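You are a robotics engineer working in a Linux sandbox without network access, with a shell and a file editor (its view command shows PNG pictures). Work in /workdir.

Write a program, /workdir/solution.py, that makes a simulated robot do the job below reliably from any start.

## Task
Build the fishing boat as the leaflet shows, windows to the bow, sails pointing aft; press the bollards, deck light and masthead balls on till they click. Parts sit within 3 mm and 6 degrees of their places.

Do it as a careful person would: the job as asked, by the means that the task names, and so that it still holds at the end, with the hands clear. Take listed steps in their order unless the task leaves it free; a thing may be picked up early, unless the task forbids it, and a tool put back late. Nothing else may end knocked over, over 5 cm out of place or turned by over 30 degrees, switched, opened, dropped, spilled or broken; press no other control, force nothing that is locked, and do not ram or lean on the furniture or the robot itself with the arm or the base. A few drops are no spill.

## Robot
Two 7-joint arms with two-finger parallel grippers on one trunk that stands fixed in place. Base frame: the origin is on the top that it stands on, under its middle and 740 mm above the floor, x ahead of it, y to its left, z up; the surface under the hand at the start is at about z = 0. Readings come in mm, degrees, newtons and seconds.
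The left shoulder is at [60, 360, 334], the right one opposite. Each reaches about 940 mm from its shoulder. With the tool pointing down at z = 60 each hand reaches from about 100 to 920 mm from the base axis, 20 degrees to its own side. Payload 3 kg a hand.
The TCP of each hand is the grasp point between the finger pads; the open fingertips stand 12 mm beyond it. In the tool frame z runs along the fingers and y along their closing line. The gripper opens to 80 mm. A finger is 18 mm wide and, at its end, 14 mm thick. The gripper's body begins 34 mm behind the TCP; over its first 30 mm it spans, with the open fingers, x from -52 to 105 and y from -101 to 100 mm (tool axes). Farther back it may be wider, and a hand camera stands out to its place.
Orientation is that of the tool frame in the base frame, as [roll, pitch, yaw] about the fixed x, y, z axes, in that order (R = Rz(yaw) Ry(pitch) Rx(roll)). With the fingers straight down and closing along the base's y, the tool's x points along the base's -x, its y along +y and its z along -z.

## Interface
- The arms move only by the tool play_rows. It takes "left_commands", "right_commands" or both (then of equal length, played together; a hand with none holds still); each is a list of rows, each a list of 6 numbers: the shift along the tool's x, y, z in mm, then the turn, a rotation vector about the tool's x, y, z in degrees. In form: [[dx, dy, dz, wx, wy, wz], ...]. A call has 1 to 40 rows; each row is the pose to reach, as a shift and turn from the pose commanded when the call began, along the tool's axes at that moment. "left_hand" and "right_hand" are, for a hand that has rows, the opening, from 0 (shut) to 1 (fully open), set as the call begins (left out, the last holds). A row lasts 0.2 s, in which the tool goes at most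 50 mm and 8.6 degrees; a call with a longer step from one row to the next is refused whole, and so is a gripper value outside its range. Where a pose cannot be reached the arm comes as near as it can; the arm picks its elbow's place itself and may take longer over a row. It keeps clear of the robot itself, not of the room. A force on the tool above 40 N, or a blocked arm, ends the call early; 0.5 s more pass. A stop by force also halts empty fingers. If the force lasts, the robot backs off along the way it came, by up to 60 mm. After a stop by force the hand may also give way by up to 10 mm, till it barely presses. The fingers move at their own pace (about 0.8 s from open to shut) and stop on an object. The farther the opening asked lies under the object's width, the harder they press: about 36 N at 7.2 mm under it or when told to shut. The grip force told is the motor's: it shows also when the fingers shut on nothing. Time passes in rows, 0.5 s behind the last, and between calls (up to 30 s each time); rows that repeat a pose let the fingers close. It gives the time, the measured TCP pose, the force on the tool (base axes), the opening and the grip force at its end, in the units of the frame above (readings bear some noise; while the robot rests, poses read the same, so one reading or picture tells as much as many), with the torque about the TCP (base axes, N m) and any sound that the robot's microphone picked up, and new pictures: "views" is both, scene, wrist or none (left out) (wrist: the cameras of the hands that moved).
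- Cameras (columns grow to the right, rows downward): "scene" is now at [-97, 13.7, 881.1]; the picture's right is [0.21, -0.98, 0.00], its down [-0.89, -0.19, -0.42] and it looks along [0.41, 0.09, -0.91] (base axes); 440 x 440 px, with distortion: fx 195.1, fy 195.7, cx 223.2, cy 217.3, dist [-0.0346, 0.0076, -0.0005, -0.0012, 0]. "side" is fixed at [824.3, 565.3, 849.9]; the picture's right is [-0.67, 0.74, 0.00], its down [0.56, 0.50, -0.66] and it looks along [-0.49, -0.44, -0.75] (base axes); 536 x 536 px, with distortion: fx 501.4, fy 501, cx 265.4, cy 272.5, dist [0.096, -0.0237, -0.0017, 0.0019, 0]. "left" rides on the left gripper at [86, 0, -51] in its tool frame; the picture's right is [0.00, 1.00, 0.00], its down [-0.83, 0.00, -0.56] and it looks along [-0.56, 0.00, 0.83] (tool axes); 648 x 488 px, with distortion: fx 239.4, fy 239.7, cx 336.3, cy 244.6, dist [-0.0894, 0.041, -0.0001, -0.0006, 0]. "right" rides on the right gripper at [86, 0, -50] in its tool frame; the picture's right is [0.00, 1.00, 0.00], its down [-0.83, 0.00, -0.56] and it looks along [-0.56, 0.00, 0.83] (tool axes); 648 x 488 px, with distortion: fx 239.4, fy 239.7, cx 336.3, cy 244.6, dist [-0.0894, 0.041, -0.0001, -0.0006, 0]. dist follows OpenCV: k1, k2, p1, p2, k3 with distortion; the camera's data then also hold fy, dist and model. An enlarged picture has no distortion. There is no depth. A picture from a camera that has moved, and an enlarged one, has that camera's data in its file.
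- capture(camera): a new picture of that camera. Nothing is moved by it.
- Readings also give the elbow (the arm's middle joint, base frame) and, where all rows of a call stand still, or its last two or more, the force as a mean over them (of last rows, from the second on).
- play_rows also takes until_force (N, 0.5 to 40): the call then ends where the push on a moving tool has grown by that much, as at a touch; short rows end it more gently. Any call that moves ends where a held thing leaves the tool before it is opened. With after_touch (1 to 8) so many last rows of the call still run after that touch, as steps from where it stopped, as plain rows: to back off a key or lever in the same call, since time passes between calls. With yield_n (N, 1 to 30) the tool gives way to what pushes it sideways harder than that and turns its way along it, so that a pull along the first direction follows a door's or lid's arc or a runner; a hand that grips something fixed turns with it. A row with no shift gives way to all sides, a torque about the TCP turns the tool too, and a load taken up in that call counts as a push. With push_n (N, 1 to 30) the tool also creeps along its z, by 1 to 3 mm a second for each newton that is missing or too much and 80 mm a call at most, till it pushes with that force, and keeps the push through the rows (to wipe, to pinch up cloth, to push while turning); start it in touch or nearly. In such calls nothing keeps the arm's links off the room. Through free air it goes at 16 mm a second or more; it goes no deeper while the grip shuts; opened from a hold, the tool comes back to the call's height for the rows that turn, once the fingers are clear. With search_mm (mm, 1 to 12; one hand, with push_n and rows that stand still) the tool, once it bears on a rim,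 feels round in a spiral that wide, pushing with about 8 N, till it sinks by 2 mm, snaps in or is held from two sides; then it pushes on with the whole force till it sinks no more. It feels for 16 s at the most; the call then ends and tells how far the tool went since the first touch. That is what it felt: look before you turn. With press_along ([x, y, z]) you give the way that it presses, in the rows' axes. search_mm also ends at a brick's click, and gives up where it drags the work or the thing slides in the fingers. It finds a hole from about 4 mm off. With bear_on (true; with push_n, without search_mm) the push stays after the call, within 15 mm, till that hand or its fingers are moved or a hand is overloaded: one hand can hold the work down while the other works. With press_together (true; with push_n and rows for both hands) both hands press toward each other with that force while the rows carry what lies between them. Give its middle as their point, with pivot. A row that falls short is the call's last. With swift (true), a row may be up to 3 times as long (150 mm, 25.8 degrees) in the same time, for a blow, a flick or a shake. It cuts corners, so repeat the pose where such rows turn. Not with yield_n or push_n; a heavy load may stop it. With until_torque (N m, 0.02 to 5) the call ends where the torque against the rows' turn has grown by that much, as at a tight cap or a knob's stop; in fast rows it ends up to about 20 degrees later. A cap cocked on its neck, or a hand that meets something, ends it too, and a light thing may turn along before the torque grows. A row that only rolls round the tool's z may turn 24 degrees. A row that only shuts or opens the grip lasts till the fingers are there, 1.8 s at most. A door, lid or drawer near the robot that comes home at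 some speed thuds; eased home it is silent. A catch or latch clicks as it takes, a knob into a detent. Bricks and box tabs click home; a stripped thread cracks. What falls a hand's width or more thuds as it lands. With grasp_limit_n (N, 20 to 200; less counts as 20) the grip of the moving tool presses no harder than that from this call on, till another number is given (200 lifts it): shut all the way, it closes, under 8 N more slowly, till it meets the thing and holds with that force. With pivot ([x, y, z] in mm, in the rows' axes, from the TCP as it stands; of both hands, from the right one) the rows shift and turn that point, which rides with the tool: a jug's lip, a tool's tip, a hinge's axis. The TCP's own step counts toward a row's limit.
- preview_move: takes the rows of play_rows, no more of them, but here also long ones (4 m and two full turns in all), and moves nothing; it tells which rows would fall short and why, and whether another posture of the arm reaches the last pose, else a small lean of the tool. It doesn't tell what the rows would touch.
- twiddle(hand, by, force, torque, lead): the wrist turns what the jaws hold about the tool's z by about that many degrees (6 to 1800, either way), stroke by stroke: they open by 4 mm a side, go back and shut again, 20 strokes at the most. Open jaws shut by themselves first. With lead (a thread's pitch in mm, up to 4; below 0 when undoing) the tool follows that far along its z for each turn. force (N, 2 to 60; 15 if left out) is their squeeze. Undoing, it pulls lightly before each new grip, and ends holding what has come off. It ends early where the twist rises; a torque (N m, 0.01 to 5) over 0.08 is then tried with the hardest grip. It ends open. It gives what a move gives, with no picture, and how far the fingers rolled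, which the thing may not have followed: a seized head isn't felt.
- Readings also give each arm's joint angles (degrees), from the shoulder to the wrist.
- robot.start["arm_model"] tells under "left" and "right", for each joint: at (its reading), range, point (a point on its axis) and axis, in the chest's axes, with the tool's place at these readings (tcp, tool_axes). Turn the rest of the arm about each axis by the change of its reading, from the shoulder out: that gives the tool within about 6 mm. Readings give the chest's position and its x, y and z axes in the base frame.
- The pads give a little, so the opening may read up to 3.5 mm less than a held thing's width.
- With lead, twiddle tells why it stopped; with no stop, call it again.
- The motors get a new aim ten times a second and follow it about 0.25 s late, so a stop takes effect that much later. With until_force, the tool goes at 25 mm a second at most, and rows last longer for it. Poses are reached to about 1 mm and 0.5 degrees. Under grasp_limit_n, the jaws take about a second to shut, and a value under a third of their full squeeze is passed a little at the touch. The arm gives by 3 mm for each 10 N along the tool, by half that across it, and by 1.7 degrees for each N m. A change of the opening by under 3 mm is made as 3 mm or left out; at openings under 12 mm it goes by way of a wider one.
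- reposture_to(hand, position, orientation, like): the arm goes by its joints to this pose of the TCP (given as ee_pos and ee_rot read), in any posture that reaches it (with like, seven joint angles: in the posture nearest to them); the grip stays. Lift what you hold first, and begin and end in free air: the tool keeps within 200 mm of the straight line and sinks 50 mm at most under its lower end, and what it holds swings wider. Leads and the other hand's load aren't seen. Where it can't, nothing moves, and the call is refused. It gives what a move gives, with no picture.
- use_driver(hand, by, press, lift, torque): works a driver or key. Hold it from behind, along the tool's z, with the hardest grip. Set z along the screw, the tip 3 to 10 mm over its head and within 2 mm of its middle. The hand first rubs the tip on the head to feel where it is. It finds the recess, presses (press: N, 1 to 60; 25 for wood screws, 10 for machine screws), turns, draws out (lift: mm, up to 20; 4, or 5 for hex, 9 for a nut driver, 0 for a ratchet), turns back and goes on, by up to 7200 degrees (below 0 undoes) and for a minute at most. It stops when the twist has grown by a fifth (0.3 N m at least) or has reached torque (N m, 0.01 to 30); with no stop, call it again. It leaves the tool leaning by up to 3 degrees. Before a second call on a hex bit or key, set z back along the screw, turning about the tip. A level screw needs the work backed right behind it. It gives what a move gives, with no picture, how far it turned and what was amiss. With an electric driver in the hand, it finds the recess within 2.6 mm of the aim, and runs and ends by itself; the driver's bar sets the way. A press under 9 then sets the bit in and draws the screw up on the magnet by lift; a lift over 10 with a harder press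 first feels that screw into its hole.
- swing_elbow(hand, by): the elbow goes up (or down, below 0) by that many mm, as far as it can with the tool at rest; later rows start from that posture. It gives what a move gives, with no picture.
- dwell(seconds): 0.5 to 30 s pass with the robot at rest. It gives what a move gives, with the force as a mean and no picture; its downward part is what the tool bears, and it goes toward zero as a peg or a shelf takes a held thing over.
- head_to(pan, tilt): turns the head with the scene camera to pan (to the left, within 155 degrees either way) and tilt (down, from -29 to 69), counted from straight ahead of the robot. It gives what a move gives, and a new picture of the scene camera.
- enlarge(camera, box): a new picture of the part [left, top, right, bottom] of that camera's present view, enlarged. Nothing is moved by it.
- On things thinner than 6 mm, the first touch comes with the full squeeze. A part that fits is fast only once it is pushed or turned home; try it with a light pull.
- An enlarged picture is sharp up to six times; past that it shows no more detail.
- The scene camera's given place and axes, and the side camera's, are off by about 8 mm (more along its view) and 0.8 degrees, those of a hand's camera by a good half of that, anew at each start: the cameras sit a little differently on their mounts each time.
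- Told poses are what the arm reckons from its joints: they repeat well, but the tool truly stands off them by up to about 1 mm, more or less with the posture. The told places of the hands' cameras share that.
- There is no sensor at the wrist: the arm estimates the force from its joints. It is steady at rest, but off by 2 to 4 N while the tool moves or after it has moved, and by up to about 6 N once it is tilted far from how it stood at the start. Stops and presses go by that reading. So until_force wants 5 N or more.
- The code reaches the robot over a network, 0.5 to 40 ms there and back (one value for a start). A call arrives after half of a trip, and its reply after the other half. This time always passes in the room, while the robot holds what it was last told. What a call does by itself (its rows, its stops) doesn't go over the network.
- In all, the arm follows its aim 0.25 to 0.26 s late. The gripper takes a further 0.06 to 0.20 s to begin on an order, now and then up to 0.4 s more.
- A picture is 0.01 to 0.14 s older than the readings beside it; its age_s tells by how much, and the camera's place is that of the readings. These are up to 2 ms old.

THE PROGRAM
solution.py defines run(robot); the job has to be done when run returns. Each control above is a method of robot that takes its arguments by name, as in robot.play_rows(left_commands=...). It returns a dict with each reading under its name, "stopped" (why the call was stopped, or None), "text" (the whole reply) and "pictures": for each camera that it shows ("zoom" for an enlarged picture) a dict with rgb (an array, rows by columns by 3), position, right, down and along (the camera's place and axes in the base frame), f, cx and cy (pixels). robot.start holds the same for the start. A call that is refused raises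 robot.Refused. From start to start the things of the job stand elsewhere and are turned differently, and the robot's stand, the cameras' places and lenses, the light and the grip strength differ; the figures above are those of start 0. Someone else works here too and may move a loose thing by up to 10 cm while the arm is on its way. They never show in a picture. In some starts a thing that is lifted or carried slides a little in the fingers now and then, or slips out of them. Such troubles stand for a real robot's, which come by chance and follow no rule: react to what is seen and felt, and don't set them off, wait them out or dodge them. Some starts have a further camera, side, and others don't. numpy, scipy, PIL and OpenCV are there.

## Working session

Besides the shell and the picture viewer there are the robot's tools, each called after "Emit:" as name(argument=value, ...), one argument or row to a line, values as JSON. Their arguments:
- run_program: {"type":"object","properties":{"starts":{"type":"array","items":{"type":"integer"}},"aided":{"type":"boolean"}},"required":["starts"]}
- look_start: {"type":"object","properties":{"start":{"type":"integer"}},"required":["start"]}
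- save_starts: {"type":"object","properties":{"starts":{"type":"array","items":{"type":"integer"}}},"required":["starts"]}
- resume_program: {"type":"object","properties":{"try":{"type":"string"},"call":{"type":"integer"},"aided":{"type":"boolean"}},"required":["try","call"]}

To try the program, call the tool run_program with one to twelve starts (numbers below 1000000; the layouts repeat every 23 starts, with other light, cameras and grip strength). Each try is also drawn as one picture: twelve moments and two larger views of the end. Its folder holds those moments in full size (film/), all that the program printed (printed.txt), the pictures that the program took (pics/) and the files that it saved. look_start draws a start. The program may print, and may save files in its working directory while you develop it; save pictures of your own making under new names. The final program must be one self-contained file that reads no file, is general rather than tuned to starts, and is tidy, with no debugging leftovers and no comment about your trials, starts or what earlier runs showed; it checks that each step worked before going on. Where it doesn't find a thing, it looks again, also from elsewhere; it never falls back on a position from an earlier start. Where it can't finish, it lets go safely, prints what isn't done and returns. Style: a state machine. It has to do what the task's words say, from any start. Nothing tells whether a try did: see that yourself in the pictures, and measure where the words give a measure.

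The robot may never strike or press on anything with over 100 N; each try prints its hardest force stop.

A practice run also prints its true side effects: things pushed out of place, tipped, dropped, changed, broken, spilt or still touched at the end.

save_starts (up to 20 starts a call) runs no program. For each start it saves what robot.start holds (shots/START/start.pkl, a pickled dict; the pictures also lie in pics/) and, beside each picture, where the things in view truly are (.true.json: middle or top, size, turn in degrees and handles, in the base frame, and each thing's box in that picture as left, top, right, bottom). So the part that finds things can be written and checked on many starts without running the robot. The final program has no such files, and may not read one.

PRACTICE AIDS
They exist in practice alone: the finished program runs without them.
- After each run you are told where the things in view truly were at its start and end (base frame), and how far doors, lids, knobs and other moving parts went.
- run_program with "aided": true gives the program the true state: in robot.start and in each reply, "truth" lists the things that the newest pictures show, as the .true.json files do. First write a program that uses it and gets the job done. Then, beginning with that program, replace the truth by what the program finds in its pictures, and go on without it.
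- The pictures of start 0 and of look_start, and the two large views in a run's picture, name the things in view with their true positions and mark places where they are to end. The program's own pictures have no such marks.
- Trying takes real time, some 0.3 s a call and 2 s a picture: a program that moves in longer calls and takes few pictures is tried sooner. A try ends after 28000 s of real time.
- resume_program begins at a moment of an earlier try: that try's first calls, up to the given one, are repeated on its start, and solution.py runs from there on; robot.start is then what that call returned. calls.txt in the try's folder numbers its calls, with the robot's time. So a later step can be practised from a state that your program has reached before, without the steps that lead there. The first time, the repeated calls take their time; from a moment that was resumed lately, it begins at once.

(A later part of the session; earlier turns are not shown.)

```bash
cd /workdir && python3 build.py dev/tail.py dev/opt.py; python3 dev/lint.py | tail -5; cat > /tmp/t.py <<'EOF'
exec(open('/workdir/dev/ev.py').read())
L=looks('32_7'); e=L[-1]; b,h,v=stage(e); W=b.world
_print(b.scout.track(v,W.hull),pp(W.hull.pose))
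for s in STEPS[:12]: W.parts[s].put(W.hull.pose@frame(s.seat),W.hull)
t0=time.time(); _print(b.scout.track(v,W.hull),pp(W.hull.pose),time.time()-t0, b.scout.track(v,W.rack))
EOF
python3 /tmp/t.py; df -h /workdir | tail -1; cp -r src bak/src_15
```

```text
unused top []
True (284.46 39.80 -0.00 | yaw -90.0 lean 0.0)
True (284.46 39.80 -0.00 | yaw -90.0 lean 0.0) 0.15592741966247559 None
/dev/vda        252G  2.4G   79G   3% /
```

Emit:
run_program(
  starts=[22,68,15,56,62,63,64,70,73,74,75,77],
  aided=true,
)

```text
start 22: the program did not end by itself; ended at 20 s after 18 calls; force stops 0; side effects: none; picture: runs/034_start22/film.png
truly, at the start (base frame, mm): boat hull middle [170.0, -77.0, 68.0], turned -74.0 degrees; deckhouse middle [252.0, -377.0, 13.0], turned 10.0 degrees; wheelhouse middle [102.0, -562.0, 16.0], turned -66.0 degrees; cabin roof middle [422.0, -417.0, 8.0], turned -26.0 degrees; red side lamp middle [307.0, -107.0, 9.0], turned 53.0 degrees; green side lamp middle [379.0, 32.0, 9.0], turned 27.0 degrees; smokestack middle [314.0, -500.0, 23.0], turned -139.0 degrees; teal fish load middle [461.0, -294.0, 12.0], turned -94.0 degrees; orange fish load middle [531.0, -365.0, 12.0], turned 147.0 degrees; winch drum middle [367.0, -12.0, 11.0], turned 152.0 degrees; mast middle [456.0, 174.0, 82.0], turned -94.0 degrees; orange sail middle [389.0, 214.0, 54.0], turned -94.0 degrees; mast middle [466.0, 323.0, 82.0], turned -94.0 degrees; white sail middle [396.0, 318.0, 48.0], turned -94.0 degrees; deck light middle [235.0, -533.0, 8.0], turned 133.0 degrees; bollard middle [396.0, -116.0, 9.0], turned -80.0 degrees
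truly, at the end (base frame, mm): boat hull middle [170.0, -77.0, 68.0], turned -74.0 degrees; deckhouse middle [252.0, -377.0, 13.0], turned 10.0 degrees; wheelhouse middle [102.0, -562.0, 16.0], turned -66.0 degrees; cabin roof middle [422.0, -417.0, 8.0], turned -26.0 degrees; red side lamp middle [307.0, -107.0, 9.0], turned 53.0 degrees; green side lamp middle [379.0, 32.0, 9.0], turned 27.0 degrees; smokestack middle [314.0, -500.0, 23.0], turned -139.0 degrees; teal fish load middle [461.0, -294.0, 12.0], turned -94.0 degrees; orange fish load middle [531.0, -365.0, 12.0], turned 147.0 degrees; winch drum middle [367.0, -12.0, 11.0], turned 152.0 degrees; mast middle [456.0, 174.0, 82.0], turned -94.0 degrees; orange sail middle [389.0, 214.0, 54.0], turned -94.0 degrees; mast middle [466.0, 323.0, 82.0], turned -94.0 degrees; white sail middle [396.0, 318.0, 48.0], turned -94.0 degrees; mast collar middle [131.0, 208.0, 8.0], turned 38.0 degrees; deck light middle [235.0, -533.0, 8.0], turned 133.0 degrees

start 68: the program ran to its end; ended at 1027 s after 697 calls; force stops 0; side effects: none; picture: runs/034_start68/film.png
truly, at the start (base frame, mm): boat hull middle [170.0, -77.0, 68.0], turned -74.0 degrees; deckhouse middle [252.0, -377.0, 13.0], turned 10.0 degrees; wheelhouse middle [102.0, -562.0, 16.0], turned -67.0 degrees; cabin roof middle [422.0, -418.0, 8.0], turned -26.0 degrees; red side lamp middle [307.0, -107.0, 9.0], turned 53.0 degrees; green side lamp middle [379.0, 32.0, 9.0], turned 27.0 degrees; smokestack middle [314.0, -500.0, 23.0], turned -139.0 degrees; teal fish load middle [461.0, -294.0, 12.0], turned -94.0 degrees; orange fish load middle [531.0, -365.0, 12.0], turned 147.0 degrees; winch drum middle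 [367.0, -12.0, 11.0], turned 152.0 degrees; mast middle [456.0, 174.0, 82.0], turned -94.0 degrees; orange sail middle [389.0, 214.0, 54.0], turned -94.0 degrees; mast middle [466.0, 323.0, 82.0], turned -94.0 degrees; white sail middle [396.0, 317.0, 48.0], turned -94.0 degrees; mast collar middle [131.0, 208.0, 8.0], turned 38.0 degrees; deck light middle [235.0, -533.0, 8.0], turned 133.0 degrees
truly, at the end (base frame, mm): boat hull middle [171.0, -37.0, 68.0], turned -54.0 degrees; deckhouse middle [131.0, 17.0, 75.0], turned -55.0 degrees; wheelhouse middle [145.0, -1.0, 104.0], turned -54.0 degrees; cabin roof middle [145.0, -1.0, 128.0], turned 126.0 degrees; red side lamp middle [162.0, 11.0, 137.0], turned 74.0 degrees; green side lamp middle [129.0, -13.0, 137.0], turned 78.0 degrees; smokestack middle [118.0, 37.0, 111.0], turned -58.0 degrees; teal fish load middle [178.0, -46.0, 74.0], turned -53.0 degrees; orange fish load middle [199.0, -76.0, 74.0], turned -55.0 degrees; winch drum middle [252.0, -150.0, 73.0], turned 114.0 degrees; mast middle [229.0, -117.0, 132.0], turned -145.0 degrees; orange sail middle [208.0, -88.0, 143.0], turned -55.0 degrees; mast middle [90.0, 75.0, 132.0], turned 48.0 degrees; white sail middle [75.0, 94.0, 133.0], turned -53.0 degrees; mast collar middle [230.0, -119.0, 94.0], turned 104.0 degrees; deck light middle [145.0, -1.0, 139.0], turned 51.0 degrees
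left 0 real 2142 | 2 [28] calibrate: no free way for the left arm; [35] calibrate: no free way for the left arm

start 15: the program ran to its end; ended at 1057 s after 756 calls; force stops 0; side effects: none; picture: runs/034_start15/film.png
truly, at the start (base frame, mm): boat hull middle [268.0, 93.0, 68.0], turned -96.0 degrees; deckhouse middle [209.0, -266.0, 13.0], turned 116.0 degrees; wheelhouse middle [225.0, -166.0, 16.0], turned -6.0 degrees; cabin roof middle [315.0, -393.0, 8.0], turned 175.0 degrees; red side lamp middle [378.0, 45.0, 9.0], turned -175.0 degrees; green side lamp middle [263.0, 454.0, 9.0], turned 68.0 degrees; smokestack middle [72.0, -52.0, 23.0], turned -66.0 degrees; teal fish load middle [475.0, -65.0, 12.0], turned -49.0 degrees; orange fish load middle [410.0, -222.0, 12.0], turned -121.0 degrees; winch drum middle [445.0, 78.0, 11.0], turned 164.0 degrees; mast middle [481.0, 364.0, 82.0], turned -106.0 degrees; orange sail middle [423.0, 417.0, 54.0], turned -106.0 degrees; mast middle [521.0, 508.0, 82.0], turned -106.0 degrees; white sail middle [451.0, 517.0, 48.0], turned -106.0 degrees; mast collar middle [152.0, 146.0, 8.0], turned 5.0 degrees; deck light middle [63.0, -109.0, 8.0], turned 172.0 degrees
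truly, at the end (base frame, mm): boat hull middle [267.0, 60.0, 68.0], turned -113.0 degrees; deckhouse middle [294.0, 122.0, 75.0], turned -113.0 degrees; wheelhouse middle [284.0, 101.0, 104.0], turned -113.0 degrees; cabin roof middle [284.0, 100.0, 128.0], turned -113.0 degrees; red side lamp middle [303.0, 93.0, 137.0], turned 177.0 degrees; green side lamp middle [265.0, 108.0, 137.0], turned 30.0 degrees; smokestack middle [302.0, 143.0, 111.0], turned -45.0 degrees; teal fish load middle [262.0, 49.0, 74.0], turned 67.0 degrees; orange fish load middle [247.0, 14.0, 74.0], turned -113.0 degrees; winch drum middle [213.0, -69.0, 73.0], turned 95.0 degrees; mast middle [228.0, -31.0, 132.0], turned -109.0 degrees; orange sail middle [242.0, 1.0, 143.0], turned -113.0 degrees; mast middle [321.0, 186.0, 132.0], turned -126.0 degrees; white sail middle [329.0, 209.0, 134.0], turned -111.0 degrees; mast collar middle [228.0, -33.0, 94.0], turned 12.0 degrees; deck light middle [284.0, 100.0, 139.0], turned -17.0 degrees
left 0 real 2375 | 1 [225] take: the grip missed the part

start 56: the program ran to its end; ended at 894 s after 702 calls; force stops 0; side effects: none; picture: runs/034_start56/film.png
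truly, at the start (base frame, mm): boat hull middle [285.0, -110.0, 68.0], turned -90.0 degrees; deckhouse middle [343.0, -579.0, 13.0], turned 71.0 degrees; wheelhouse middle [425.0, -244.0, 16.0], turned 72.0 degrees; cabin roof middle [90.0, -233.0, 8.0], turned 14.0 degrees; red side lamp middle [163.0, -12.0, 9.0], turned 150.0 degrees; green side lamp middle [338.0, 114.0, 9.0], turned -166.0 degrees; smokestack middle [375.0, -425.0, 23.0], turned -120.0 degrees; teal fish load middle [407.0, -23.0, 12.0], turned 40.0 degrees; orange fish load middle [313.0, -340.0, 12.0], turned 82.0 degrees; winch drum middle [426.0, -314.0, 11.0], turned 84.0 degrees; mast middle [389.0, 191.0, 82.0], turned -77.0 degrees; orange sail middle [313.0, 210.0, 54.0], turned -77.0 degrees; mast middle [356.0, 337.0, 82.0], turned -77.0 degrees; white sail middle [290.0, 312.0, 48.0], turned -77.0 degrees; mast collar middle [575.0, 186.0, 8.0], turned 80.0 degrees; deck light middle [248.0, -491.0, 8.0], turned -114.0 degrees
truly, at the end (base frame, mm): boat hull middle [285.0, -110.0, 68.0], turned -90.0 degrees; deckhouse middle [285.0, -42.0, 75.0], turned 90.0 degrees; wheelhouse middle [285.0, -67.0, 104.0], turned -90.0 degrees; cabin roof middle [285.0, -66.0, 128.0], turned 90.0 degrees; red side lamp middle [306.0, -66.0, 137.0], turned 151.0 degrees; green side lamp middle [265.0, -66.0, 137.0], turned -116.0 degrees; smokestack middle [285.0, -20.0, 111.0], turned -73.0 degrees; teal fish load middle [286.0, -121.0, 74.0], turned 90.0 degrees; orange fish load middle [286.0, -159.0, 74.0], turned 91.0 degrees; winch drum middle [285.0, -250.0, 73.0], turned 24.0 degrees; mast middle [286.0, -211.0, 132.0], turned -167.0 degrees; orange sail middle [286.0, -175.0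, 144.0], turned -90.0 degrees; mast middle [285.0, 27.0, 132.0], turned -18.0 degrees; white sail middle [285.0, 51.0, 133.0], turned -90.0 degrees; mast collar middle [286.0, -212.0, 94.0], turned 55.0 degrees; deck light middle [285.0, -67.0, 140.0], turned 0.0 degrees
left 0 real 1631 | 0

start 62: the program ran to its end; ended at 826 s after 649 calls; force stops 0; side effects: none; picture: runs/034_start62/film.png
truly, at the start (base frame, mm): boat hull middle [285.0, -10.0, 68.0], turned -90.0 degrees; deckhouse middle [162.0, -125.0, 13.0], turned 55.0 degrees; wheelhouse middle [251.0, -278.0, 16.0], turned 153.0 degrees; cabin roof middle [417.0, -86.0, 8.0], turned 146.0 degrees; red side lamp middle [428.0, 150.0, 9.0], turned -115.0 degrees; green side lamp middle [577.0, 330.0, 9.0], turned 85.0 degrees; smokestack middle [296.0, -417.0, 23.0], turned -30.0 degrees; teal fish load middle [426.0, 46.0, 12.0], turned 162.0 degrees; orange fish load middle [393.0, -356.0, 12.0], turned -139.0 degrees; winch drum middle [507.0, -44.0, 11.0], turned -124.0 degrees; mast middle [348.0, 286.0, 82.0], turned -113.0 degrees; orange sail middle [298.0, 346.0, 54.0], turned -113.0 degrees; mast middle [407.0, 424.0, 82.0], turned -113.0 degrees; white sail middle [338.0, 442.0, 48.0], turned -113.0 degrees; mast collar middle [145.0, 10.0, 8.0], turned -126.0 degrees; deck light middle [185.0, -471.0, 8.0], turned 38.0 degrees
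truly, at the end (base frame, mm): boat hull middle [285.0, -10.0, 68.0], turned -90.0 degrees; deckhouse middle [285.0, 58.0, 75.0], turned -90.0 degrees; wheelhouse middle [285.0, 34.0, 104.0], turned -90.0 degrees; cabin roof middle [285.0, 35.0, 128.0], turned 90.0 degrees; red side lamp middle [305.0, 35.0, 137.0], turned -69.0 degrees; green side lamp middle [264.0, 34.0, 137.0], turned 56.0 degrees; smokestack middle [284.0, 81.0, 111.0], turned -105.0 degrees; teal fish load middle [284.0, -22.0, 74.0], turned 90.0 degrees; orange fish load middle [285.0, -59.0, 74.0], turned -90.0 degrees; winch drum middle [285.0, -149.0, 73.0], turned -169.0 degrees; mast middle [285.0, -109.0, 132.0], turned -137.0 degrees; orange sail middle [284.0, -73.0, 143.0], turned -89.0 degrees; mast middle [285.0, 128.0, 132.0], turned -165.0 degrees; white sail middle [285.0, 153.0, 133.0], turned -89.0 degrees; mast collar middle [285.0, -110.0, 94.0], turned -39.0 degrees; deck light middle [285.0, 35.0, 139.0], turned 45.0 degrees
left 0 real 1480 | 0

start 63: the program ran to its end; ended at 1035 s after 613 calls; force stops 0; side effects: none; picture: runs/034_start63/film.png
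truly, at the start (base frame, mm): boat hull middle [234.0, 77.0, 68.0], turned -87.0 degrees; deckhouse middle [256.0, -187.0, 13.0], turned 27.0 degrees; wheelhouse middle [355.0, -150.0, 16.0], turned 59.0 degrees; cabin roof middle [268.0, -446.0, 8.0], turned -150.0 degrees; red side lamp middle [348.0, 67.0, 9.0], turned -176.0 degrees; green side lamp middle [139.0, -4.0, 9.0], turned -133.0 degrees; smokestack middle [437.0, -340.0, 23.0], turned 142.0 degrees; teal fish load middle [73.0, -149.0, 12.0], turned -7.0 degrees; orange fish load middle [277.0, -345.0, 12.0], turned 110.0 degrees; winch drum middle [110.0, -92.0, 11.0], turned 39.0 degrees; mast middle [273.0, 314.0, 82.0], turned -105.0 degrees; orange sail middle [214.0, 366.0, 54.0], turned -105.0 degrees; mast middle [311.0, 459.0, 82.0], turned -105.0 degrees; white sail middle [240.0, 467.0, 48.0], turned -105.0 degrees; mast collar middle [400.0, 447.0, 8.0], turned -39.0 degrees; deck light middle [432.0, -218.0, 8.0], turned 39.0 degrees
truly, at the end (base frame, mm): boat hull middle [234.0, 78.0, 68.0], turned -86.0 degrees; deckhouse middle [230.0, 145.0, 75.0], turned -87.0 degrees; wheelhouse middle [231.0, 121.0, 104.0], turned -86.0 degrees; cabin roof middle [231.0, 122.0, 128.0], turned 94.0 degrees; red side lamp middle [252.0, 123.0, 137.0], turned -157.0 degrees; green side lamp middle [211.0, 120.0, 137.0], turned -177.0 degrees; smokestack middle [228.0, 168.0, 111.0], turned 160.0 degrees; teal fish load middle [235.0, 66.0, 74.0], turned -85.0 degrees; orange fish load middle [238.0, 28.0, 74.0], turned 93.0 degrees; winch drum middle [243.0, -61.0, 73.0], turned 73.0 degrees; mast middle [241.0, -24.0, 132.0], turned -105.0 degrees; orange sail middle [214.0, 366.0, 54.0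], turned -105.0 degrees; mast middle [226.0, 215.0, 132.0], turned -19.0 degrees; white sail middle [224.0, 239.0, 133.0], turned -87.0 degrees; mast collar middle [241.0, -24.0, 94.0], turned -125.0 degrees; deck light middle [231.0, 121.0, 139.0], turned 4.0 degrees
left 2 real 2394 | 6 [611] plan: no way to bring the orange sail to its place; [611] plan: no way to bring the orange sail to its place; [611] plan: no way to bring the orange sail to its place; [611] plan: no way to bring the orange sail to its place

start 64: the program ran to its end; ended at 977 s after 711 calls; force stops 0; side effects: none; picture: runs/034_start64/film.png
truly, at the start (base frame, mm): boat hull middle [195.0, 75.0, 68.0], turned 62.0 degrees; deckhouse middle [479.0, -138.0, 13.0], turned 93.0 degrees; wheelhouse middle [439.0, -321.0, 16.0], turned 87.0 degrees; cabin roof middle [444.0, -417.0, 8.0], turned 73.0 degrees; red side lamp middle [366.0, 126.0, 9.0], turned 80.0 degrees; green side lamp middle [391.0, 237.0, 9.0], turned -151.0 degrees; smokestack middle [151.0, -152.0, 23.0], turned -17.0 degrees; teal fish load middle [97.0, -201.0, 12.0], turned -13.0 degrees; orange fish load middle [229.0, -230.0, 12.0], turned 102.0 degrees; winch drum middle [632.0, -158.0, 11.0], turned 164.0 degrees; mast middle [339.0, 328.0, 82.0], turned -80.0 degrees; orange sail middle [264.0, 351.0, 54.0], turned -80.0 degrees; mast middle [314.0, 476.0, 82.0], turned -80.0 degrees; white sail middle [247.0, 454.0, 48.0], turned -80.0 degrees; mast collar middle [528.0, 348.0, 8.0], turned -134.0 degrees; deck light middle [303.0, -499.0, 8.0], turned -166.0 degrees
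truly, at the end (base frame, mm): boat hull middle [195.0, 75.0, 68.0], turned 62.0 degrees; deckhouse middle [164.0, 14.0, 75.0], turned -118.0 degrees; wheelhouse middle [175.0, 36.0, 104.0], turned 62.0 degrees; cabin roof middle [175.0, 35.0, 128.0], turned -117.0 degrees; red side lamp middle [156.0, 45.0, 137.0], turned 52.0 degrees; green side lamp middle [193.0, 26.0, 137.0], turned -149.0 degrees; smokestack middle [153.0, -6.0, 111.0], turned -28.0 degrees; teal fish load middle [201.0, 85.0, 74.0], turned 62.0 degrees; orange fish load middle [219.0, 118.0, 74.0], turned -118.0 degrees; winch drum middle [261.0, 198.0, 73.0], turned -179.0 degrees; mast middle [242.0, 162.0, 132.0], turned -32.0 degrees; orange sail middle [226.0, 131.0, 143.0], turned 63.0 degrees; mast middle [132.0, -46.0, 132.0], turned -105.0 degrees; white sail middle [120.0, -68.0, 134.0], turned 62.0 degrees; mast collar middle [243.0, 164.0, 94.0], turned 48.0 degrees; deck light middle [175.0, 36.0, 139.0], turned -28.0 degrees
left 0 real 1865 | 0

start 70: the program ran to its end; ended at 860 s after 675 calls; force stops 0; side effects: none; picture: runs/034_start70/film.png
truly, at the start (base frame, mm): boat hull middle [330.0, 69.0, 68.0], turned 89.0 degrees; deckhouse middle [82.0, -149.0, 13.0], turned 102.0 degrees; wheelhouse middle [243.0, -348.0, 16.0], turned 153.0 degrees; cabin roof middle [130.0, 91.0, 8.0], turned -104.0 degrees; red side lamp middle [494.0, 340.0, 9.0], turned 6.0 degrees; green side lamp middle [539.0, 441.0, 9.0], turned -77.0 degrees; smokestack middle [441.0, -44.0, 23.0], turned -34.0 degrees; teal fish load middle [455.0, -293.0, 12.0], turned 68.0 degrees; orange fish load middle [494.0, 33.0, 12.0], turned 107.0 degrees; winch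 drum middle [375.0, -221.0, 11.0], turned 99.0 degrees; mast middle [436.0, 346.0, 82.0], turned -89.0 degrees; orange sail middle [366.0, 381.0, 54.0], turned -89.0 degrees; mast middle [434.0, 496.0, 82.0], turned -89.0 degrees; white sail middle [364.0, 485.0, 48.0], turned -89.0 degrees; mast collar middle [472.0, 247.0, 8.0], turned 25.0 degrees; deck light middle [445.0, -214.0, 8.0], turned -63.0 degrees
truly, at the end (base frame, mm): boat hull middle [330.0, 69.0, 68.0], turned 89.0 degrees; deckhouse middle [329.0, 2.0, 75.0], turned 89.0 degrees; wheelhouse middle [329.0, 25.0, 104.0], turned 89.0 degrees; cabin roof middle [329.0, 25.0, 128.0], turned 89.0 degrees; red side lamp middle [309.0, 25.0, 137.0], turned 70.0 degrees; green side lamp middle [349.0, 24.0, 137.0], turned -91.0 degrees; smokestack middle [329.0, -22.0, 111.0], turned -63.0 degrees; teal fish load middle [331.0, 81.0, 74.0], turned 89.0 degrees; orange fish load middle [331.0, 117.0, 74.0], turned -91.0 degrees; winch drum middle [332.0, 208.0, 73.0], turned 71.0 degrees; mast middle [332.0, 168.0, 132.0], turned -101.0 degrees; orange sail middle [332.0, 132.0, 143.0], turned 91.0 degrees; mast middle [328.0, -69.0, 132.0], turned -156.0 degrees; white sail middle [329.0, -93.0, 133.0], turned 92.0 degrees; mast collar middle [332.0, 169.0, 94.0], turned -22.0 degrees; deck light middle [329.0, 25.0, 139.0], turned 29.0 degrees
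left 0 real 1611 | 1 [489] take: the part is not where it was

start 73: the program ran to its end; ended at 1405 s after 977 calls; force stops 0; side effects: none; picture: runs/034_start73/film.png
truly, at the start (base frame, mm): boat hull middle [223.0, 17.0, 68.0], turned -103.0 degrees; deckhouse middle [260.0, -296.0, 13.0], turned -148.0 degrees; wheelhouse middle [18.0, -147.0, 16.0], turned -131.0 degrees; cabin roof middle [421.0, -183.0, 8.0], turned -1.0 degrees; red side lamp middle [169.0, 243.0, 9.0], turned -1.0 degrees; green side lamp middle [288.0, 237.0, 9.0], turned 96.0 degrees; smokestack middle [374.0, -10.0, 23.0], turned 39.0 degrees; teal fish load middle [250.0, -388.0, 12.0], turned 104.0 degrees; orange fish load middle [494.0, -175.0, 12.0], turned 157.0 degrees; winch drum middle [398.0, -259.0, 11.0], turned -18.0 degrees; mast middle [448.0, 264.0, 82.0], turned -94.0 degrees; orange sail middle [380.0, 304.0, 54.0], turned -94.0 degrees; mast middle [458.0, 413.0, 82.0], turned -94.0 degrees; white sail middle [388.0, 408.0, 48.0], turned -94.0 degrees; mast collar middle [236.0, 397.0, 8.0], turned -71.0 degrees; deck light middle [166.0, -383.0, 8.0], turned -143.0 degrees
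truly, at the end (base frame, mm): boat hull middle [223.0, 17.0, 68.0], turned -103.0 degrees; deckhouse middle [239.0, 84.0, 75.0], turned -103.0 degrees; wheelhouse middle [234.0, 60.0, 104.0], turned -103.0 degrees; cabin roof middle [234.0, 61.0, 128.0], turned 76.0 degrees; red side lamp middle [254.0, 55.0, 137.0], turned 60.0 degrees; green side lamp middle [214.0, 66.0, 137.0], turned 23.0 degrees; smokestack middle [244.0, 106.0, 111.0], turned 40.0 degrees; teal fish load middle [221.0, 6.0, 74.0], turned 77.0 degrees; orange fish load middle [212.0, -32.0, 74.0], turned -103.0 degrees; winch drum middle [191.0, -118.0, 73.0], turned -106.0 degrees; mast middle [199.0, -79.0, 132.0], turned 13.0 degrees; orange sail middle [208.0, -44.0, 143.0], turned -104.0 degrees; mast middle [255.0, 152.0, 132.0], turned -144.0 degrees; white sail middle [260.0, 175.0, 133.0], turned -103.0 degrees; mast collar middle [200.0, -80.0, 94.0], turned -126.0 degrees; deck light middle [233.0, 60.0, 140.0], turned -103.0 degrees
left 1 real 2564 | 5 [920] search: a part is nowhere to be seen; [975] plan: no way to bring the aft masthead ball to its place; [975] plan: no way to bring the aft masthead ball to its place; [975] plan: no way to bring the aft masthead ball to its place

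start 74: the program ran to its end; ended at 918 s after 701 calls; force stops 0; side effects: none; picture: runs/034_start74/film.png
truly, at the start (base frame, mm): boat hull middle [304.0, 110.0, 68.0], turned -93.0 degrees; deckhouse middle [130.0, -29.0, 13.0], turned -3.0 degrees; wheelhouse middle [405.0, -197.0, 16.0], turned -21.0 degrees; cabin roof middle [419.0, -394.0, 8.0], turned 33.0 degrees; red side lamp middle [644.0, 330.0, 9.0], turned 0.0 degrees; green side lamp middle [198.0, 187.0, 9.0], turned -30.0 degrees; smokestack middle [506.0, -307.0, 23.0], turned 29.0 degrees; teal fish load middle [420.0, 49.0, 12.0], turned -123.0 degrees; orange fish load middle [131.0, -169.0, 12.0], turned 93.0 degrees; winch drum middle [148.0, 84.0, 11.0], turned 167.0 degrees; mast middle [363.0, 383.0, 82.0], turned -94.0 degrees; orange sail middle [296.0, 424.0, 54.0], turned -94.0 degrees; mast middle [374.0, 533.0, 82.0], turned -94.0 degrees; white sail middle [303.0, 528.0, 48.0], turned -94.0 degrees; mast collar middle [521.0, 353.0, 8.0], turned 143.0 degrees; deck light middle [270.0, -122.0, 8.0], turned 99.0 degrees
truly, at the end (base frame, mm): boat hull middle [304.0, 110.0, 68.0], turned -93.0 degrees; deckhouse middle [307.0, 178.0, 75.0], turned 87.0 degrees; wheelhouse middle [307.0, 154.0, 104.0], turned -93.0 degrees; cabin roof middle [307.0, 154.0, 128.0], turned 87.0 degrees; red side lamp middle [327.0, 153.0, 137.0], turned -92.0 degrees; green side lamp middle [287.0, 155.0, 137.0], turned -48.0 degrees; smokestack middle [309.0, 201.0, 111.0], turned 101.0 degrees; teal fish load middle [303.0, 98.0, 74.0], turned -92.0 degrees; orange fish load middle [303.0, 61.0, 74.0], turned -93.0 degrees; winch drum middle [298.0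, -29.0, 73.0], turned 74.0 degrees; mast middle [300.0, 11.0, 132.0], turned -33.0 degrees; orange sail middle [302.0, 47.0, 143.0], turned -93.0 degrees; mast middle [311.0, 248.0, 132.0], turned -106.0 degrees; white sail middle [313.0, 272.0, 133.0], turned -94.0 degrees; mast collar middle [300.0, 10.0, 94.0], turned 126.0 degrees; deck light middle [307.0, 154.0, 139.0], turned -16.0 degrees
left 0 real 1758 | 1 [135] take: the part is not where it was

start 75: the program ran to its end; ended at 854 s after 654 calls; force stops 0; side effects: none; picture: runs/034_start75/film.png
truly, at the start (base frame, mm): boat hull middle [287.0, 90.0, 68.0], turned -90.0 degrees; deckhouse middle [254.0, -197.0, 13.0], turned 1.0 degrees; wheelhouse middle [412.0, -202.0, 16.0], turned 171.0 degrees; cabin roof middle [46.0, -187.0, 8.0], turned -123.0 degrees; red side lamp middle [456.0, 266.0, 9.0], turned 133.0 degrees; smokestack middle [461.0, -358.0, 23.0], turned -77.0 degrees; teal fish load middle [151.0, -91.0, 12.0], turned -122.0 degrees; orange fish load middle [479.0, -227.0, 12.0], turned -25.0 degrees; winch drum middle [161.0, 6.0, 11.0], turned 101.0 degrees; mast middle [442.0, 375.0, 82.0], turned -97.0 degrees; orange sail middle [377.0, 419.0, 54.0], turned -97.0 degrees; mast middle [460.0, 524.0, 82.0], turned -97.0 degrees; white sail middle [390.0, 522.0, 48.0], turned -97.0 degrees; mast collar middle [297.0, 448.0, 8.0], turned 40.0 degrees; deck light middle [260.0, -399.0, 8.0], turned -132.0 degrees; bollard middle [155.0, 64.0, 9.0], turned -103.0 degrees
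truly, at the end (base frame, mm): boat hull middle [287.0, 90.0, 68.0], turned -90.0 degrees; deckhouse middle [287.0, 158.0, 75.0], turned 90.0 degrees; wheelhouse middle [287.0, 134.0, 104.0], turned -90.0 degrees; cabin roof middle [287.0, 134.0, 128.0], turned 90.0 degrees; red side lamp middle [308.0, 134.0, 137.0], turned 179.0 degrees; smokestack middle [287.0, 181.0, 111.0], turned 27.0 degrees; teal fish load middle [288.0, 79.0, 74.0], turned -90.0 degrees; orange fish load middle [287.0, 40.0, 74.0], turned -91.0 degrees; winch drum middle [288.0, -50.0, 73.0], turned 116.0 degrees; mast middle [287.0, -9.0, 132.0], turned -151.0 degrees; orange sail middle [288.0, 26.0, 143.0], turned -91.0 degrees; mast middle [287.0, 228.0, 132.0], turned -151.0 degrees; white sail middle [286.0, 252.0, 133.0], turned -89.0 degrees; mast collar middle [288.0, -11.0, 94.0], turned 174.0 degrees; deck light middle [287.0, 134.0, 139.0], turned -13.0 degrees; bollard middle [312.0, 256.0, 71.0], turned -58.0 degrees
left 0 real 1700 | 0

start 77: the program ran to its end; ended at 1085 s after 770 calls; force stops 0; side effects: none; picture: runs/034_start77/film.png
truly, at the start (base frame, mm): boat hull middle [274.0, 70.0, 68.0], turned -87.0 degrees; deckhouse middle [309.0, -411.0, 13.0], turned 129.0 degrees; wheelhouse middle [72.0, -192.0, 16.0], turned 157.0 degrees; cabin roof middle [477.0, -67.0, 8.0], turned -123.0 degrees; red side lamp middle [498.0, 372.0, 9.0], turned 109.0 degrees; green side lamp middle [284.0, 375.0, 9.0], turned -95.0 degrees; smokestack middle [449.0, -243.0, 23.0], turned -73.0 degrees; teal fish load middle [165.0, 25.0, 12.0], turned 133.0 degrees; orange fish load middle [476.0, 117.0, 12.0], turned 156.0 degrees;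 winch drum middle [311.0, -288.0, 11.0], turned -143.0 degrees; mast middle [415.0, 360.0, 82.0], turned -90.0 degrees; orange sail middle [345.0, 396.0, 54.0], turned -90.0 degrees; mast middle [415.0, 510.0, 82.0], turned -90.0 degrees; white sail middle [345.0, 500.0, 48.0], turned -90.0 degrees; mast collar middle [77.0, 488.0, 8.0], turned 151.0 degrees; deck light middle [468.0, -328.0, 8.0], turned 87.0 degrees
truly, at the end (base frame, mm): boat hull middle [274.0, 71.0, 68.0], turned -87.0 degrees; deckhouse middle [271.0, 138.0, 75.0], turned -87.0 degrees; wheelhouse middle [273.0, 114.0, 104.0], turned -87.0 degrees; cabin roof middle [273.0, 114.0, 128.0], turned -87.0 degrees; red side lamp middle [293.0, 116.0, 137.0], turned 113.0 degrees; green side lamp middle [252.0, 113.0, 137.0], turned -121.0 degrees; smokestack middle [270.0, 161.0, 111.0], turned 6.0 degrees; teal fish load middle [275.0, 59.0, 74.0], turned 93.0 degrees; orange fish load middle [278.0, 20.0, 74.0], turned -87.0 degrees; winch drum middle [282.0, -69.0, 73.0], turned 161.0 degrees; mast middle [280.0, -29.0, 132.0], turned -175.0 degrees; orange sail middle [278.0, 6.0, 143.0], turned -87.0 degrees; mast middle [268.0, 208.0, 132.0], turned -160.0 degrees; white sail middle [267.0, 232.0, 133.0], turned -87.0 degrees; mast collar middle [280.0, -31.0, 94.0], turned -1.0 degrees; deck light middle [273.0, 115.0, 139.0], turned 4.0 degrees
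left 0 real 2047 | 1 [329] take: a part slipped in the left hand
```

```bash
cd /workdir; ls runs/034_start22; cat runs/034_start22/printed.txt | tail -5; tail -12 runs/034_start22/log.txt | cut -c1-220; tail -3 runs/034_start22/calls.txt | cut -c1-200; echo; sed -n 1,45p runs/034_start68/log.txt | cut -c1-170 | grep -E "find|BLOCK|REFUS|==|creep"
```

```text
calls.pkl
calls.txt
events.pkl
film
film.png
log.txt
pics
printed.txt
solution.py
[0]   find: right 1 legs p1.0 to [  0. -45.   0. 105.   0. 120. -45.] tcp [ 274. -360.  672.] 0.0s
[2]   find: left 1 legs p1.0 to [ 25.  -5.   0. 105.   0.  80. -45.] tcp [545. 134. 464.] 0.0s
[4]   settle: hull (156.96 -73.38 -0.00 | yaw -74.3 lean 0.0) cover 0.75 share 0.75 0.1s
[4]   settle: leaflet (535.88 -48.72 -0.00 | yaw 5.0 lean 0.0) cover 0.80 share 0.69 0.0s
[4]   settle: rack (411.54 251.28 0.00 | yaw -95.2 lean 0.0) cover 0.85 share 0.77 0.1s
[4] == calibrate winch drum t=6
[4]   find: left 1 legs p1.0 to [ 25.  -5.   0. 105.   0.  80. -45.] tcp [545. 134. 464.] 0.0s
[5]   find: right 1 legs p1.0 to [ 66. -24.  -4. 159.  12.  59.  35.] tcp [179. -65. 223.] 0.0s
[9]   find: left 1 legs p1.0 to [ 25.  -5.   0. 105.   0.  80. -45.] tcp [545. 134. 464.] 0.0s
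[10]   find: right 1 legs p1.0 to [ 72. -32.   1. 166.  -4.  54. -25.] tcp [158. -78. 225.] 0.0s
[13]   find: left 1 legs p1.0 to [ 25.  -5.   0. 105.   0.  80. -45.] tcp [545. 134. 464.] 0.0s
[14]   find: right 1 legs p1.0 to [116. -53. -50. 169. -53.  60. -89.] tcp [162. -72. 225.] 0.0s
16 20.1 s reposture_to
17 20.1 s capture
18 20.2 s enlarge

[0] == look_round winch drum t=0
[0]   find: right 1 legs p1.0 to [  0. -45.   0. 105.   0. 120. -45.] tcp [ 274. -360.  672.] 0.0s
[2]   find: left 3 legs p1.0 to [ 25.  -5.   0. 105.   0.  80. -45.] tcp [545. 134. 464.] 0.1s
[6] == calibrate winch drum t=7
[6]   find: right 1 legs p1.0 to [ 58. -24.   2. 159.  14.  60.  31.] tcp [190. -76. 223.] 0.0s
[10]   find: right 1 legs p1.0 to [ 66. -34.   4. 167.  -2.  54. -29.] tcp [169. -89. 225.] 0.0s
[13]   find: right 1 legs p1.0 to [112. -51. -47. 169. -50.  61. -73.] tcp [173. -84. 225.] 0.0s
[21] == calibrate winch drum t=17
[21]   find: right 1 legs p1.0 to [  0. -45.   0. 105.   0. 120. -45.] tcp [ 274. -360.  672.] 0.0s
[24]   find: left 1 legs p1.0 to [ 90.  -3. -22. 139.  20.  53.  55.] tcp [193. -76. 223.] 0.0s
[28]   find: left NONE 7.6s
[28] BLOCKED no free way for the left arm
[28] == recover winch drum t=37
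[28] == look_round winch drum t=37
[28]   find: right 1 legs p1.0 to [-40. -45.   0. 105.   0. 120. -45.] tcp [ 224. -498.  672.] 0.0s
[29]   find: left 1 legs p1.0 to [ 50.  -5.   0. 105.   0.  80. -45.] tcp [404. -50. 464.] 0.0s
[31] == calibrate winch drum t=50
[31]   find: right 1 legs p1.0 to [  0. -45.   0. 105.   0. 120. -45.] tcp [ 274. -360.  672.] 0.0s
[32]   find: left 1 legs p1.0 to [ 90.  -3. -21. 139.  20.  53.  55.] tcp [192. -76. 223.] 0.0s
[35]   find: left NONE 8.0s
[35] BLOCKED no free way for the left arm
[35] == recover winch drum t=56
[35] == look_round winch drum t=56
[35]   find: right 1 legs p1.0 to [ 25. -45.   0. 105.   0. 120. -45.] tcp [ 254. -269.  672.] 0.0s
[36]   find: left 1 legs p1.0 to [ 25.  -5.   0. 105.   0.  80. -45.] tcp [545. 134. 464.] 0.0s
```

```bash
cd /workdir && grep -nE "BLOCKED|transfer|== (survey|plan orange sail)" runs/034_start63/log.txt | cut -c1-200 | awk 'NR>=16 && NR<=26 || /orange sail/ || /\[5[0-9][0-9]\]/' | head -40
```

```text
119:[57]   transfer: right cost 5.9 (pick 4.8 place 1.2) w10/22 grip [  0.   0. 116.] tilt 0 slant 0/0 q [ 25.  64.  73.  83. -62.  78. -94.] -> [ 61. -20.   1. 157.   1.  43. -77.] z 178 idle 0 0.6s
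120:[57]   transfer: right cost 9.1 (pick 7.9 place 1.2) w10/22 grip [  1.9   0.  115.5] tilt 28 slant 28/28 q [ 56.  60.  27.  58.  -8.  43. -36.] -> [  66.   25.    2.   97.   21.   78. -139.] z 178
121:[57]   transfer: left cost 12.3 (pick 2.1 place 9.6) w19/31 grip [-0. -0. 14.] tilt 0 slant 0/0 q [-15.   1.   1. 165.  -0.  14.  31.] -> [ 70. -14.  -5. 149.  -2.  45.  40.] z 174 idle 0 1.3s
122:[57]   transfer: NONE 0.0s
123:[57]   transfer: NONE 9.2s
124:[57]   transfer: left cost 30.3 (pick 11.7 place 17.9) w16/28 grip [-2.4  1.  75.1] tilt 40 slant 40/40 q [ -5. -22. -35. 167.   1.  69.  20.] -> [ 28. -30.   8. 151.   7.  98.   3.] z 172 idle 0 
125:[57]   transfer: right cost 11.8 (pick 7.6 place 4.1) w16/28 grip [ 0.  0. 76.] tilt 0 slant 0/0 q [ 60.  10.  15. 110.  -3.  60.  60.] -> [ 60.  10.  15. 110.  -3.  60. -39.] z 179 idle 0 2.1s
126:[57]   transfer: right cost 3.9 (pick 3.1 place 0.7) w15/27 grip [-0. -0. 14.] tilt 0 slant 0/0 q [ 23.  16.  18. 142. -12.  23.  65.] -> [ 61. -23.   1. 155.   1.  48.  43.] z 206 idle 0 0.2s
127:[57]   transfer: right cost 3.2 (pick 2.6 place 0.6) w15/27 grip [-0. -0. 14.] tilt 0 slant 0/0 q [ 52.  33.   9. 111.  -8.  37. -98.] -> [  57.   13.   17.  113.   -5.   54. -106.] z 206 idle 0 0
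128:[57]   transfer: NONE 0.0s
129:[57]   transfer: NONE 8.2s
753:[513] == plan orange sail t=890
754:[513]   transfer: NONE 0.0s
755:[513] BLOCKED no way to bring the orange sail to its place
759:[513]   transfer: left cost 29.8 (pick 11.9 place 17.9) w16/28 grip [-2.4  1.  75.1] tilt 40 slant 40/40 q [ -5. -22. -35. 167.   1.  69.  20.] -> [ 28. -30.   8. 151.   7.  98.   3.] z 172 idle 0
760:[513]   transfer: right cost 12.8 (pick 7.6 place 4.1) w16/28 grip [ 0. -0. 76.] tilt 0 slant 0/0 q [ 60.  10.  15. 110.  -3.  60.  60.] -> [ 59.  10.  16. 110.  -3.  60. -39.] z 183 idle 0 2.1s
806:[551]   transfer: right cost 11.2 (pick 7.3 place 4.0) w16/28 grip [ 0.1 -0.  76. ] tilt 2 slant 0/2 q [ 68.  10.   7. 110.  -1.  60.  62.] -> [ 57.   9.  18. 112.  -3.  58. -40.] z 183 idle 0 2.0
841:[578] == plan orange sail t=996
842:[578]   transfer: NONE 0.0s
843:[578] BLOCKED no way to bring the orange sail to its place
847:[578]   transfer: right cost 2.4 (pick 1.5 place 0.8) w15/27 grip [ 0.  0. 14.] tilt 0 slant 0/0 q [  56.   32.    5.  111.   -5.   36. -146.] -> [  56.   14.   19.  113.   -5.   54. -106.] z 206 
891:[611] == plan orange sail t=1031
893:[611] BLOCKED no way to bring the orange sail to its place
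896:[611] == plan orange sail t=1031
898:[611] BLOCKED no way to bring the orange sail to its place
901:[611] == plan orange sail t=1031
903:[611] BLOCKED no way to bring the orange sail to its place
906:[611] == plan orange sail t=1031
908:[611] BLOCKED no way to bring the orange sail to its place
```

```bash
cd /workdir && (/usr/bin/time -v timeout 300 python3 dev/replay.py 34_22 2>&1 || true) | grep -E "calibrate|Maximum res|Elapsed|end of|Error|Segm|signal" | cut -c1-200; cat > dev/m8.py <<'EOF'
exec(open('/workdir/dev/p2.py').read().split("def routes")[0])
for n in A[1:]:
    b=load(n); W=b.world; P=b.planner; step=next(s for s in STEPS if A[0] in s.name); part=W.parts[step]
    _print(n,'rack',pp(W.rack.pose),'table',W.table.ravel(),[(c.shape.low,c.shape.high) for c in W.clutter])
    with P.ahead(b.todo,step):
        found = np.concatenate([picks(part.kind, like, side, yaw, grid(TILTS, side.holds, span(0.3 * side.length - 4, 8), *[[0]] * 4)) for like, side, yaw in level_sides(part)])
        found=found[found['sound']]
        r=np.min([W.room(hand_centres(raised(found['tool'],h),found['opening']),HAND) for h in np.linspace(0,P.lift(part),20)],0)
        for k in np.argsort(-r)[:5]:
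            T=found['tool'][k]; best=[]
            for h in np.linspace(0,P.lift(part),20):
                c=hand_centres(raised(T,h)[None],found['opening'][k:k+1])[0]
                q=np.array([W.room(c[None,j:j+1],HAND[j:j+1])[0] for j in range(len(HAND))]); j=q.argmin(); best.append((q[j].round(1),round(h),HAND['at'][j].tolist(),c[j].round().tolist()))
            _print('  slant %.0f'%slant(T),T[:3,3],T[:3,0].round(2).tolist(),*min(best))
        _print(len(P.square_picks(part)),tr(P.fitting(step))[:200])
EOF
python3 dev/m8.py "orange sail" 34_63 31_63
```

```text
34_63 rack (257.33 395.15 -0.00 | yaw -104.4 lean 0.0) table [-108.6 -548.1  707.4  649.9] [(array([ 572., -418.,    0.]), array([ 698., -312.,  110.])), (array([ 602., -528.,    0.]), array([ 698., -422.,  110.]))]
  slant 75 [207.1 334.3  89. ] [-0.15, -0.21, 0.97] -3.3 0 [10.0, 93.0, -42.0] [155.0, 420.0, 110.0]
  slant 75 [207.1 334.3  95. ] [-0.15, -0.21, 0.97] -3.3 0 [10.0, 93.0, -42.0] [155.0, 420.0, 116.0]
  slant 62 [206.9 334.1  95.9] [0.28, 0.38, -0.88] -8.7 0 [-10.0, -93.0, -42.0] [151.0, 415.0, 124.0]
  slant 62 [206.9 334.1  95.9] [-0.28, -0.38, 0.88] -8.7 0 [10.0, 93.0, -42.0] [151.0, 415.0, 124.0]
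  slant 62 [206.9 334.1  89.9] [-0.28, -0.38, 0.88] -8.8 0 [10.0, 93.0, -42.0] [151.0, 415.0, 118.0]
0 NONE
31_63 rack (256.91 395.64 -0.00 | yaw -104.4 lean 0.0) table [-108.5 -547.7  711.5  650.3] [(array([ 582., -418.,    0.]), array([ 698., -322.,  110.])), (array([ 602., -528.,    0.]), array([ 698., -432.,  110.]))]
  slant 75 [206.7 334.8  89. ] [-0.15, -0.21, 0.97] -3.4 0 [10.0, 93.0, -42.0] [154.0, 421.0, 110.0]
  slant 75 [206.7 334.8  95. ] [-0.15, -0.21, 0.97] -3.4 0 [10.0, 93.0, -42.0] [154.0, 421.0, 116.0]
  slant 62 [206.5 334.5  95.9] [0.28, 0.38, -0.88] -8.9 0 [-10.0, -93.0, -42.0] [151.0, 416.0, 124.0]
  slant 62 [206.5 334.5  95.9] [-0.28, -0.38, 0.88] -8.9 0 [10.0, 93.0, -42.0] [151.0, 416.0, 124.0]
  slant 62 [206.5 334.5  89.9] [-0.28, -0.38, 0.88] -9.0 0 [10.0, 93.0, -42.0] [151.0, 416.0, 118.0]
0 NONE
```

```bash
cd /workdir && cat > /tmp/t.py <<'EOF'
import sys; sys.argv=['x']; exec(open('/workdir/dev/replay.py').read().split("if __name__")[0])
import resource
replay('34_22'); print(resource.getrusage(0).ru_maxrss/1e3,'MB')
EOF
timeout 300 python3 /tmp/t.py 2>&1 | tail -5 | cut -c1-200; dmesg 2>/dev/null | tail -3; free -m | head -2; cat /sys/fs/cgroup/memory.events 2>/dev/null | tr '\n' ' '; grep -nE "BLOCKED|FORCED|== (plan|recover)" runs/034_start73/log.txt | tail -22 | head -14 | cut -c1-150
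```

```text
[13]   find: left 1 legs p1.0 to [ 25.  -5.   0. 105.   0.  80. -45.] tcp [545. 134. 464.] 0.0s
[14]   find: right 1 legs p1.0 to [116. -53. -50. 169. -53.  60. -89.] tcp [162. -72. 225.] 0.0s
[18]   calibrate: right (169.86 -75.41 0.00 | yaw -74.1 lean 0.0) corr [2.16, 4.52, 3.66] [-0.04, -0.2, -0.01] mount [86.82, -0.92, -50.55] 7.5s
end of record
530.86 MB
               total        used        free      shared  buff/cache   available
Mem:            3984         376        3465          13         375        3608
734:[502] == plan green side lamp t=775
770:[529] == plan fore mast t=800
803:[555] == plan aft mast t=837
822:[572] == plan aft mast t=861
850:[593] == plan mast collar t=886
882:[617] == plan orange sail t=921
919:[649] == plan white sail t=970
956:[680] == plan fore masthead ball t=1019
991:[706] == plan aft masthead ball t=1053
1074:[777] == plan aft masthead ball t=1118
1117:[795] == plan aft masthead ball t=1132
1347:[920] BLOCKED a part is nowhere to be seen
1348:[920] == recover aft masthead ball t=1306
1457:[975] == plan aft masthead ball t=1370
```

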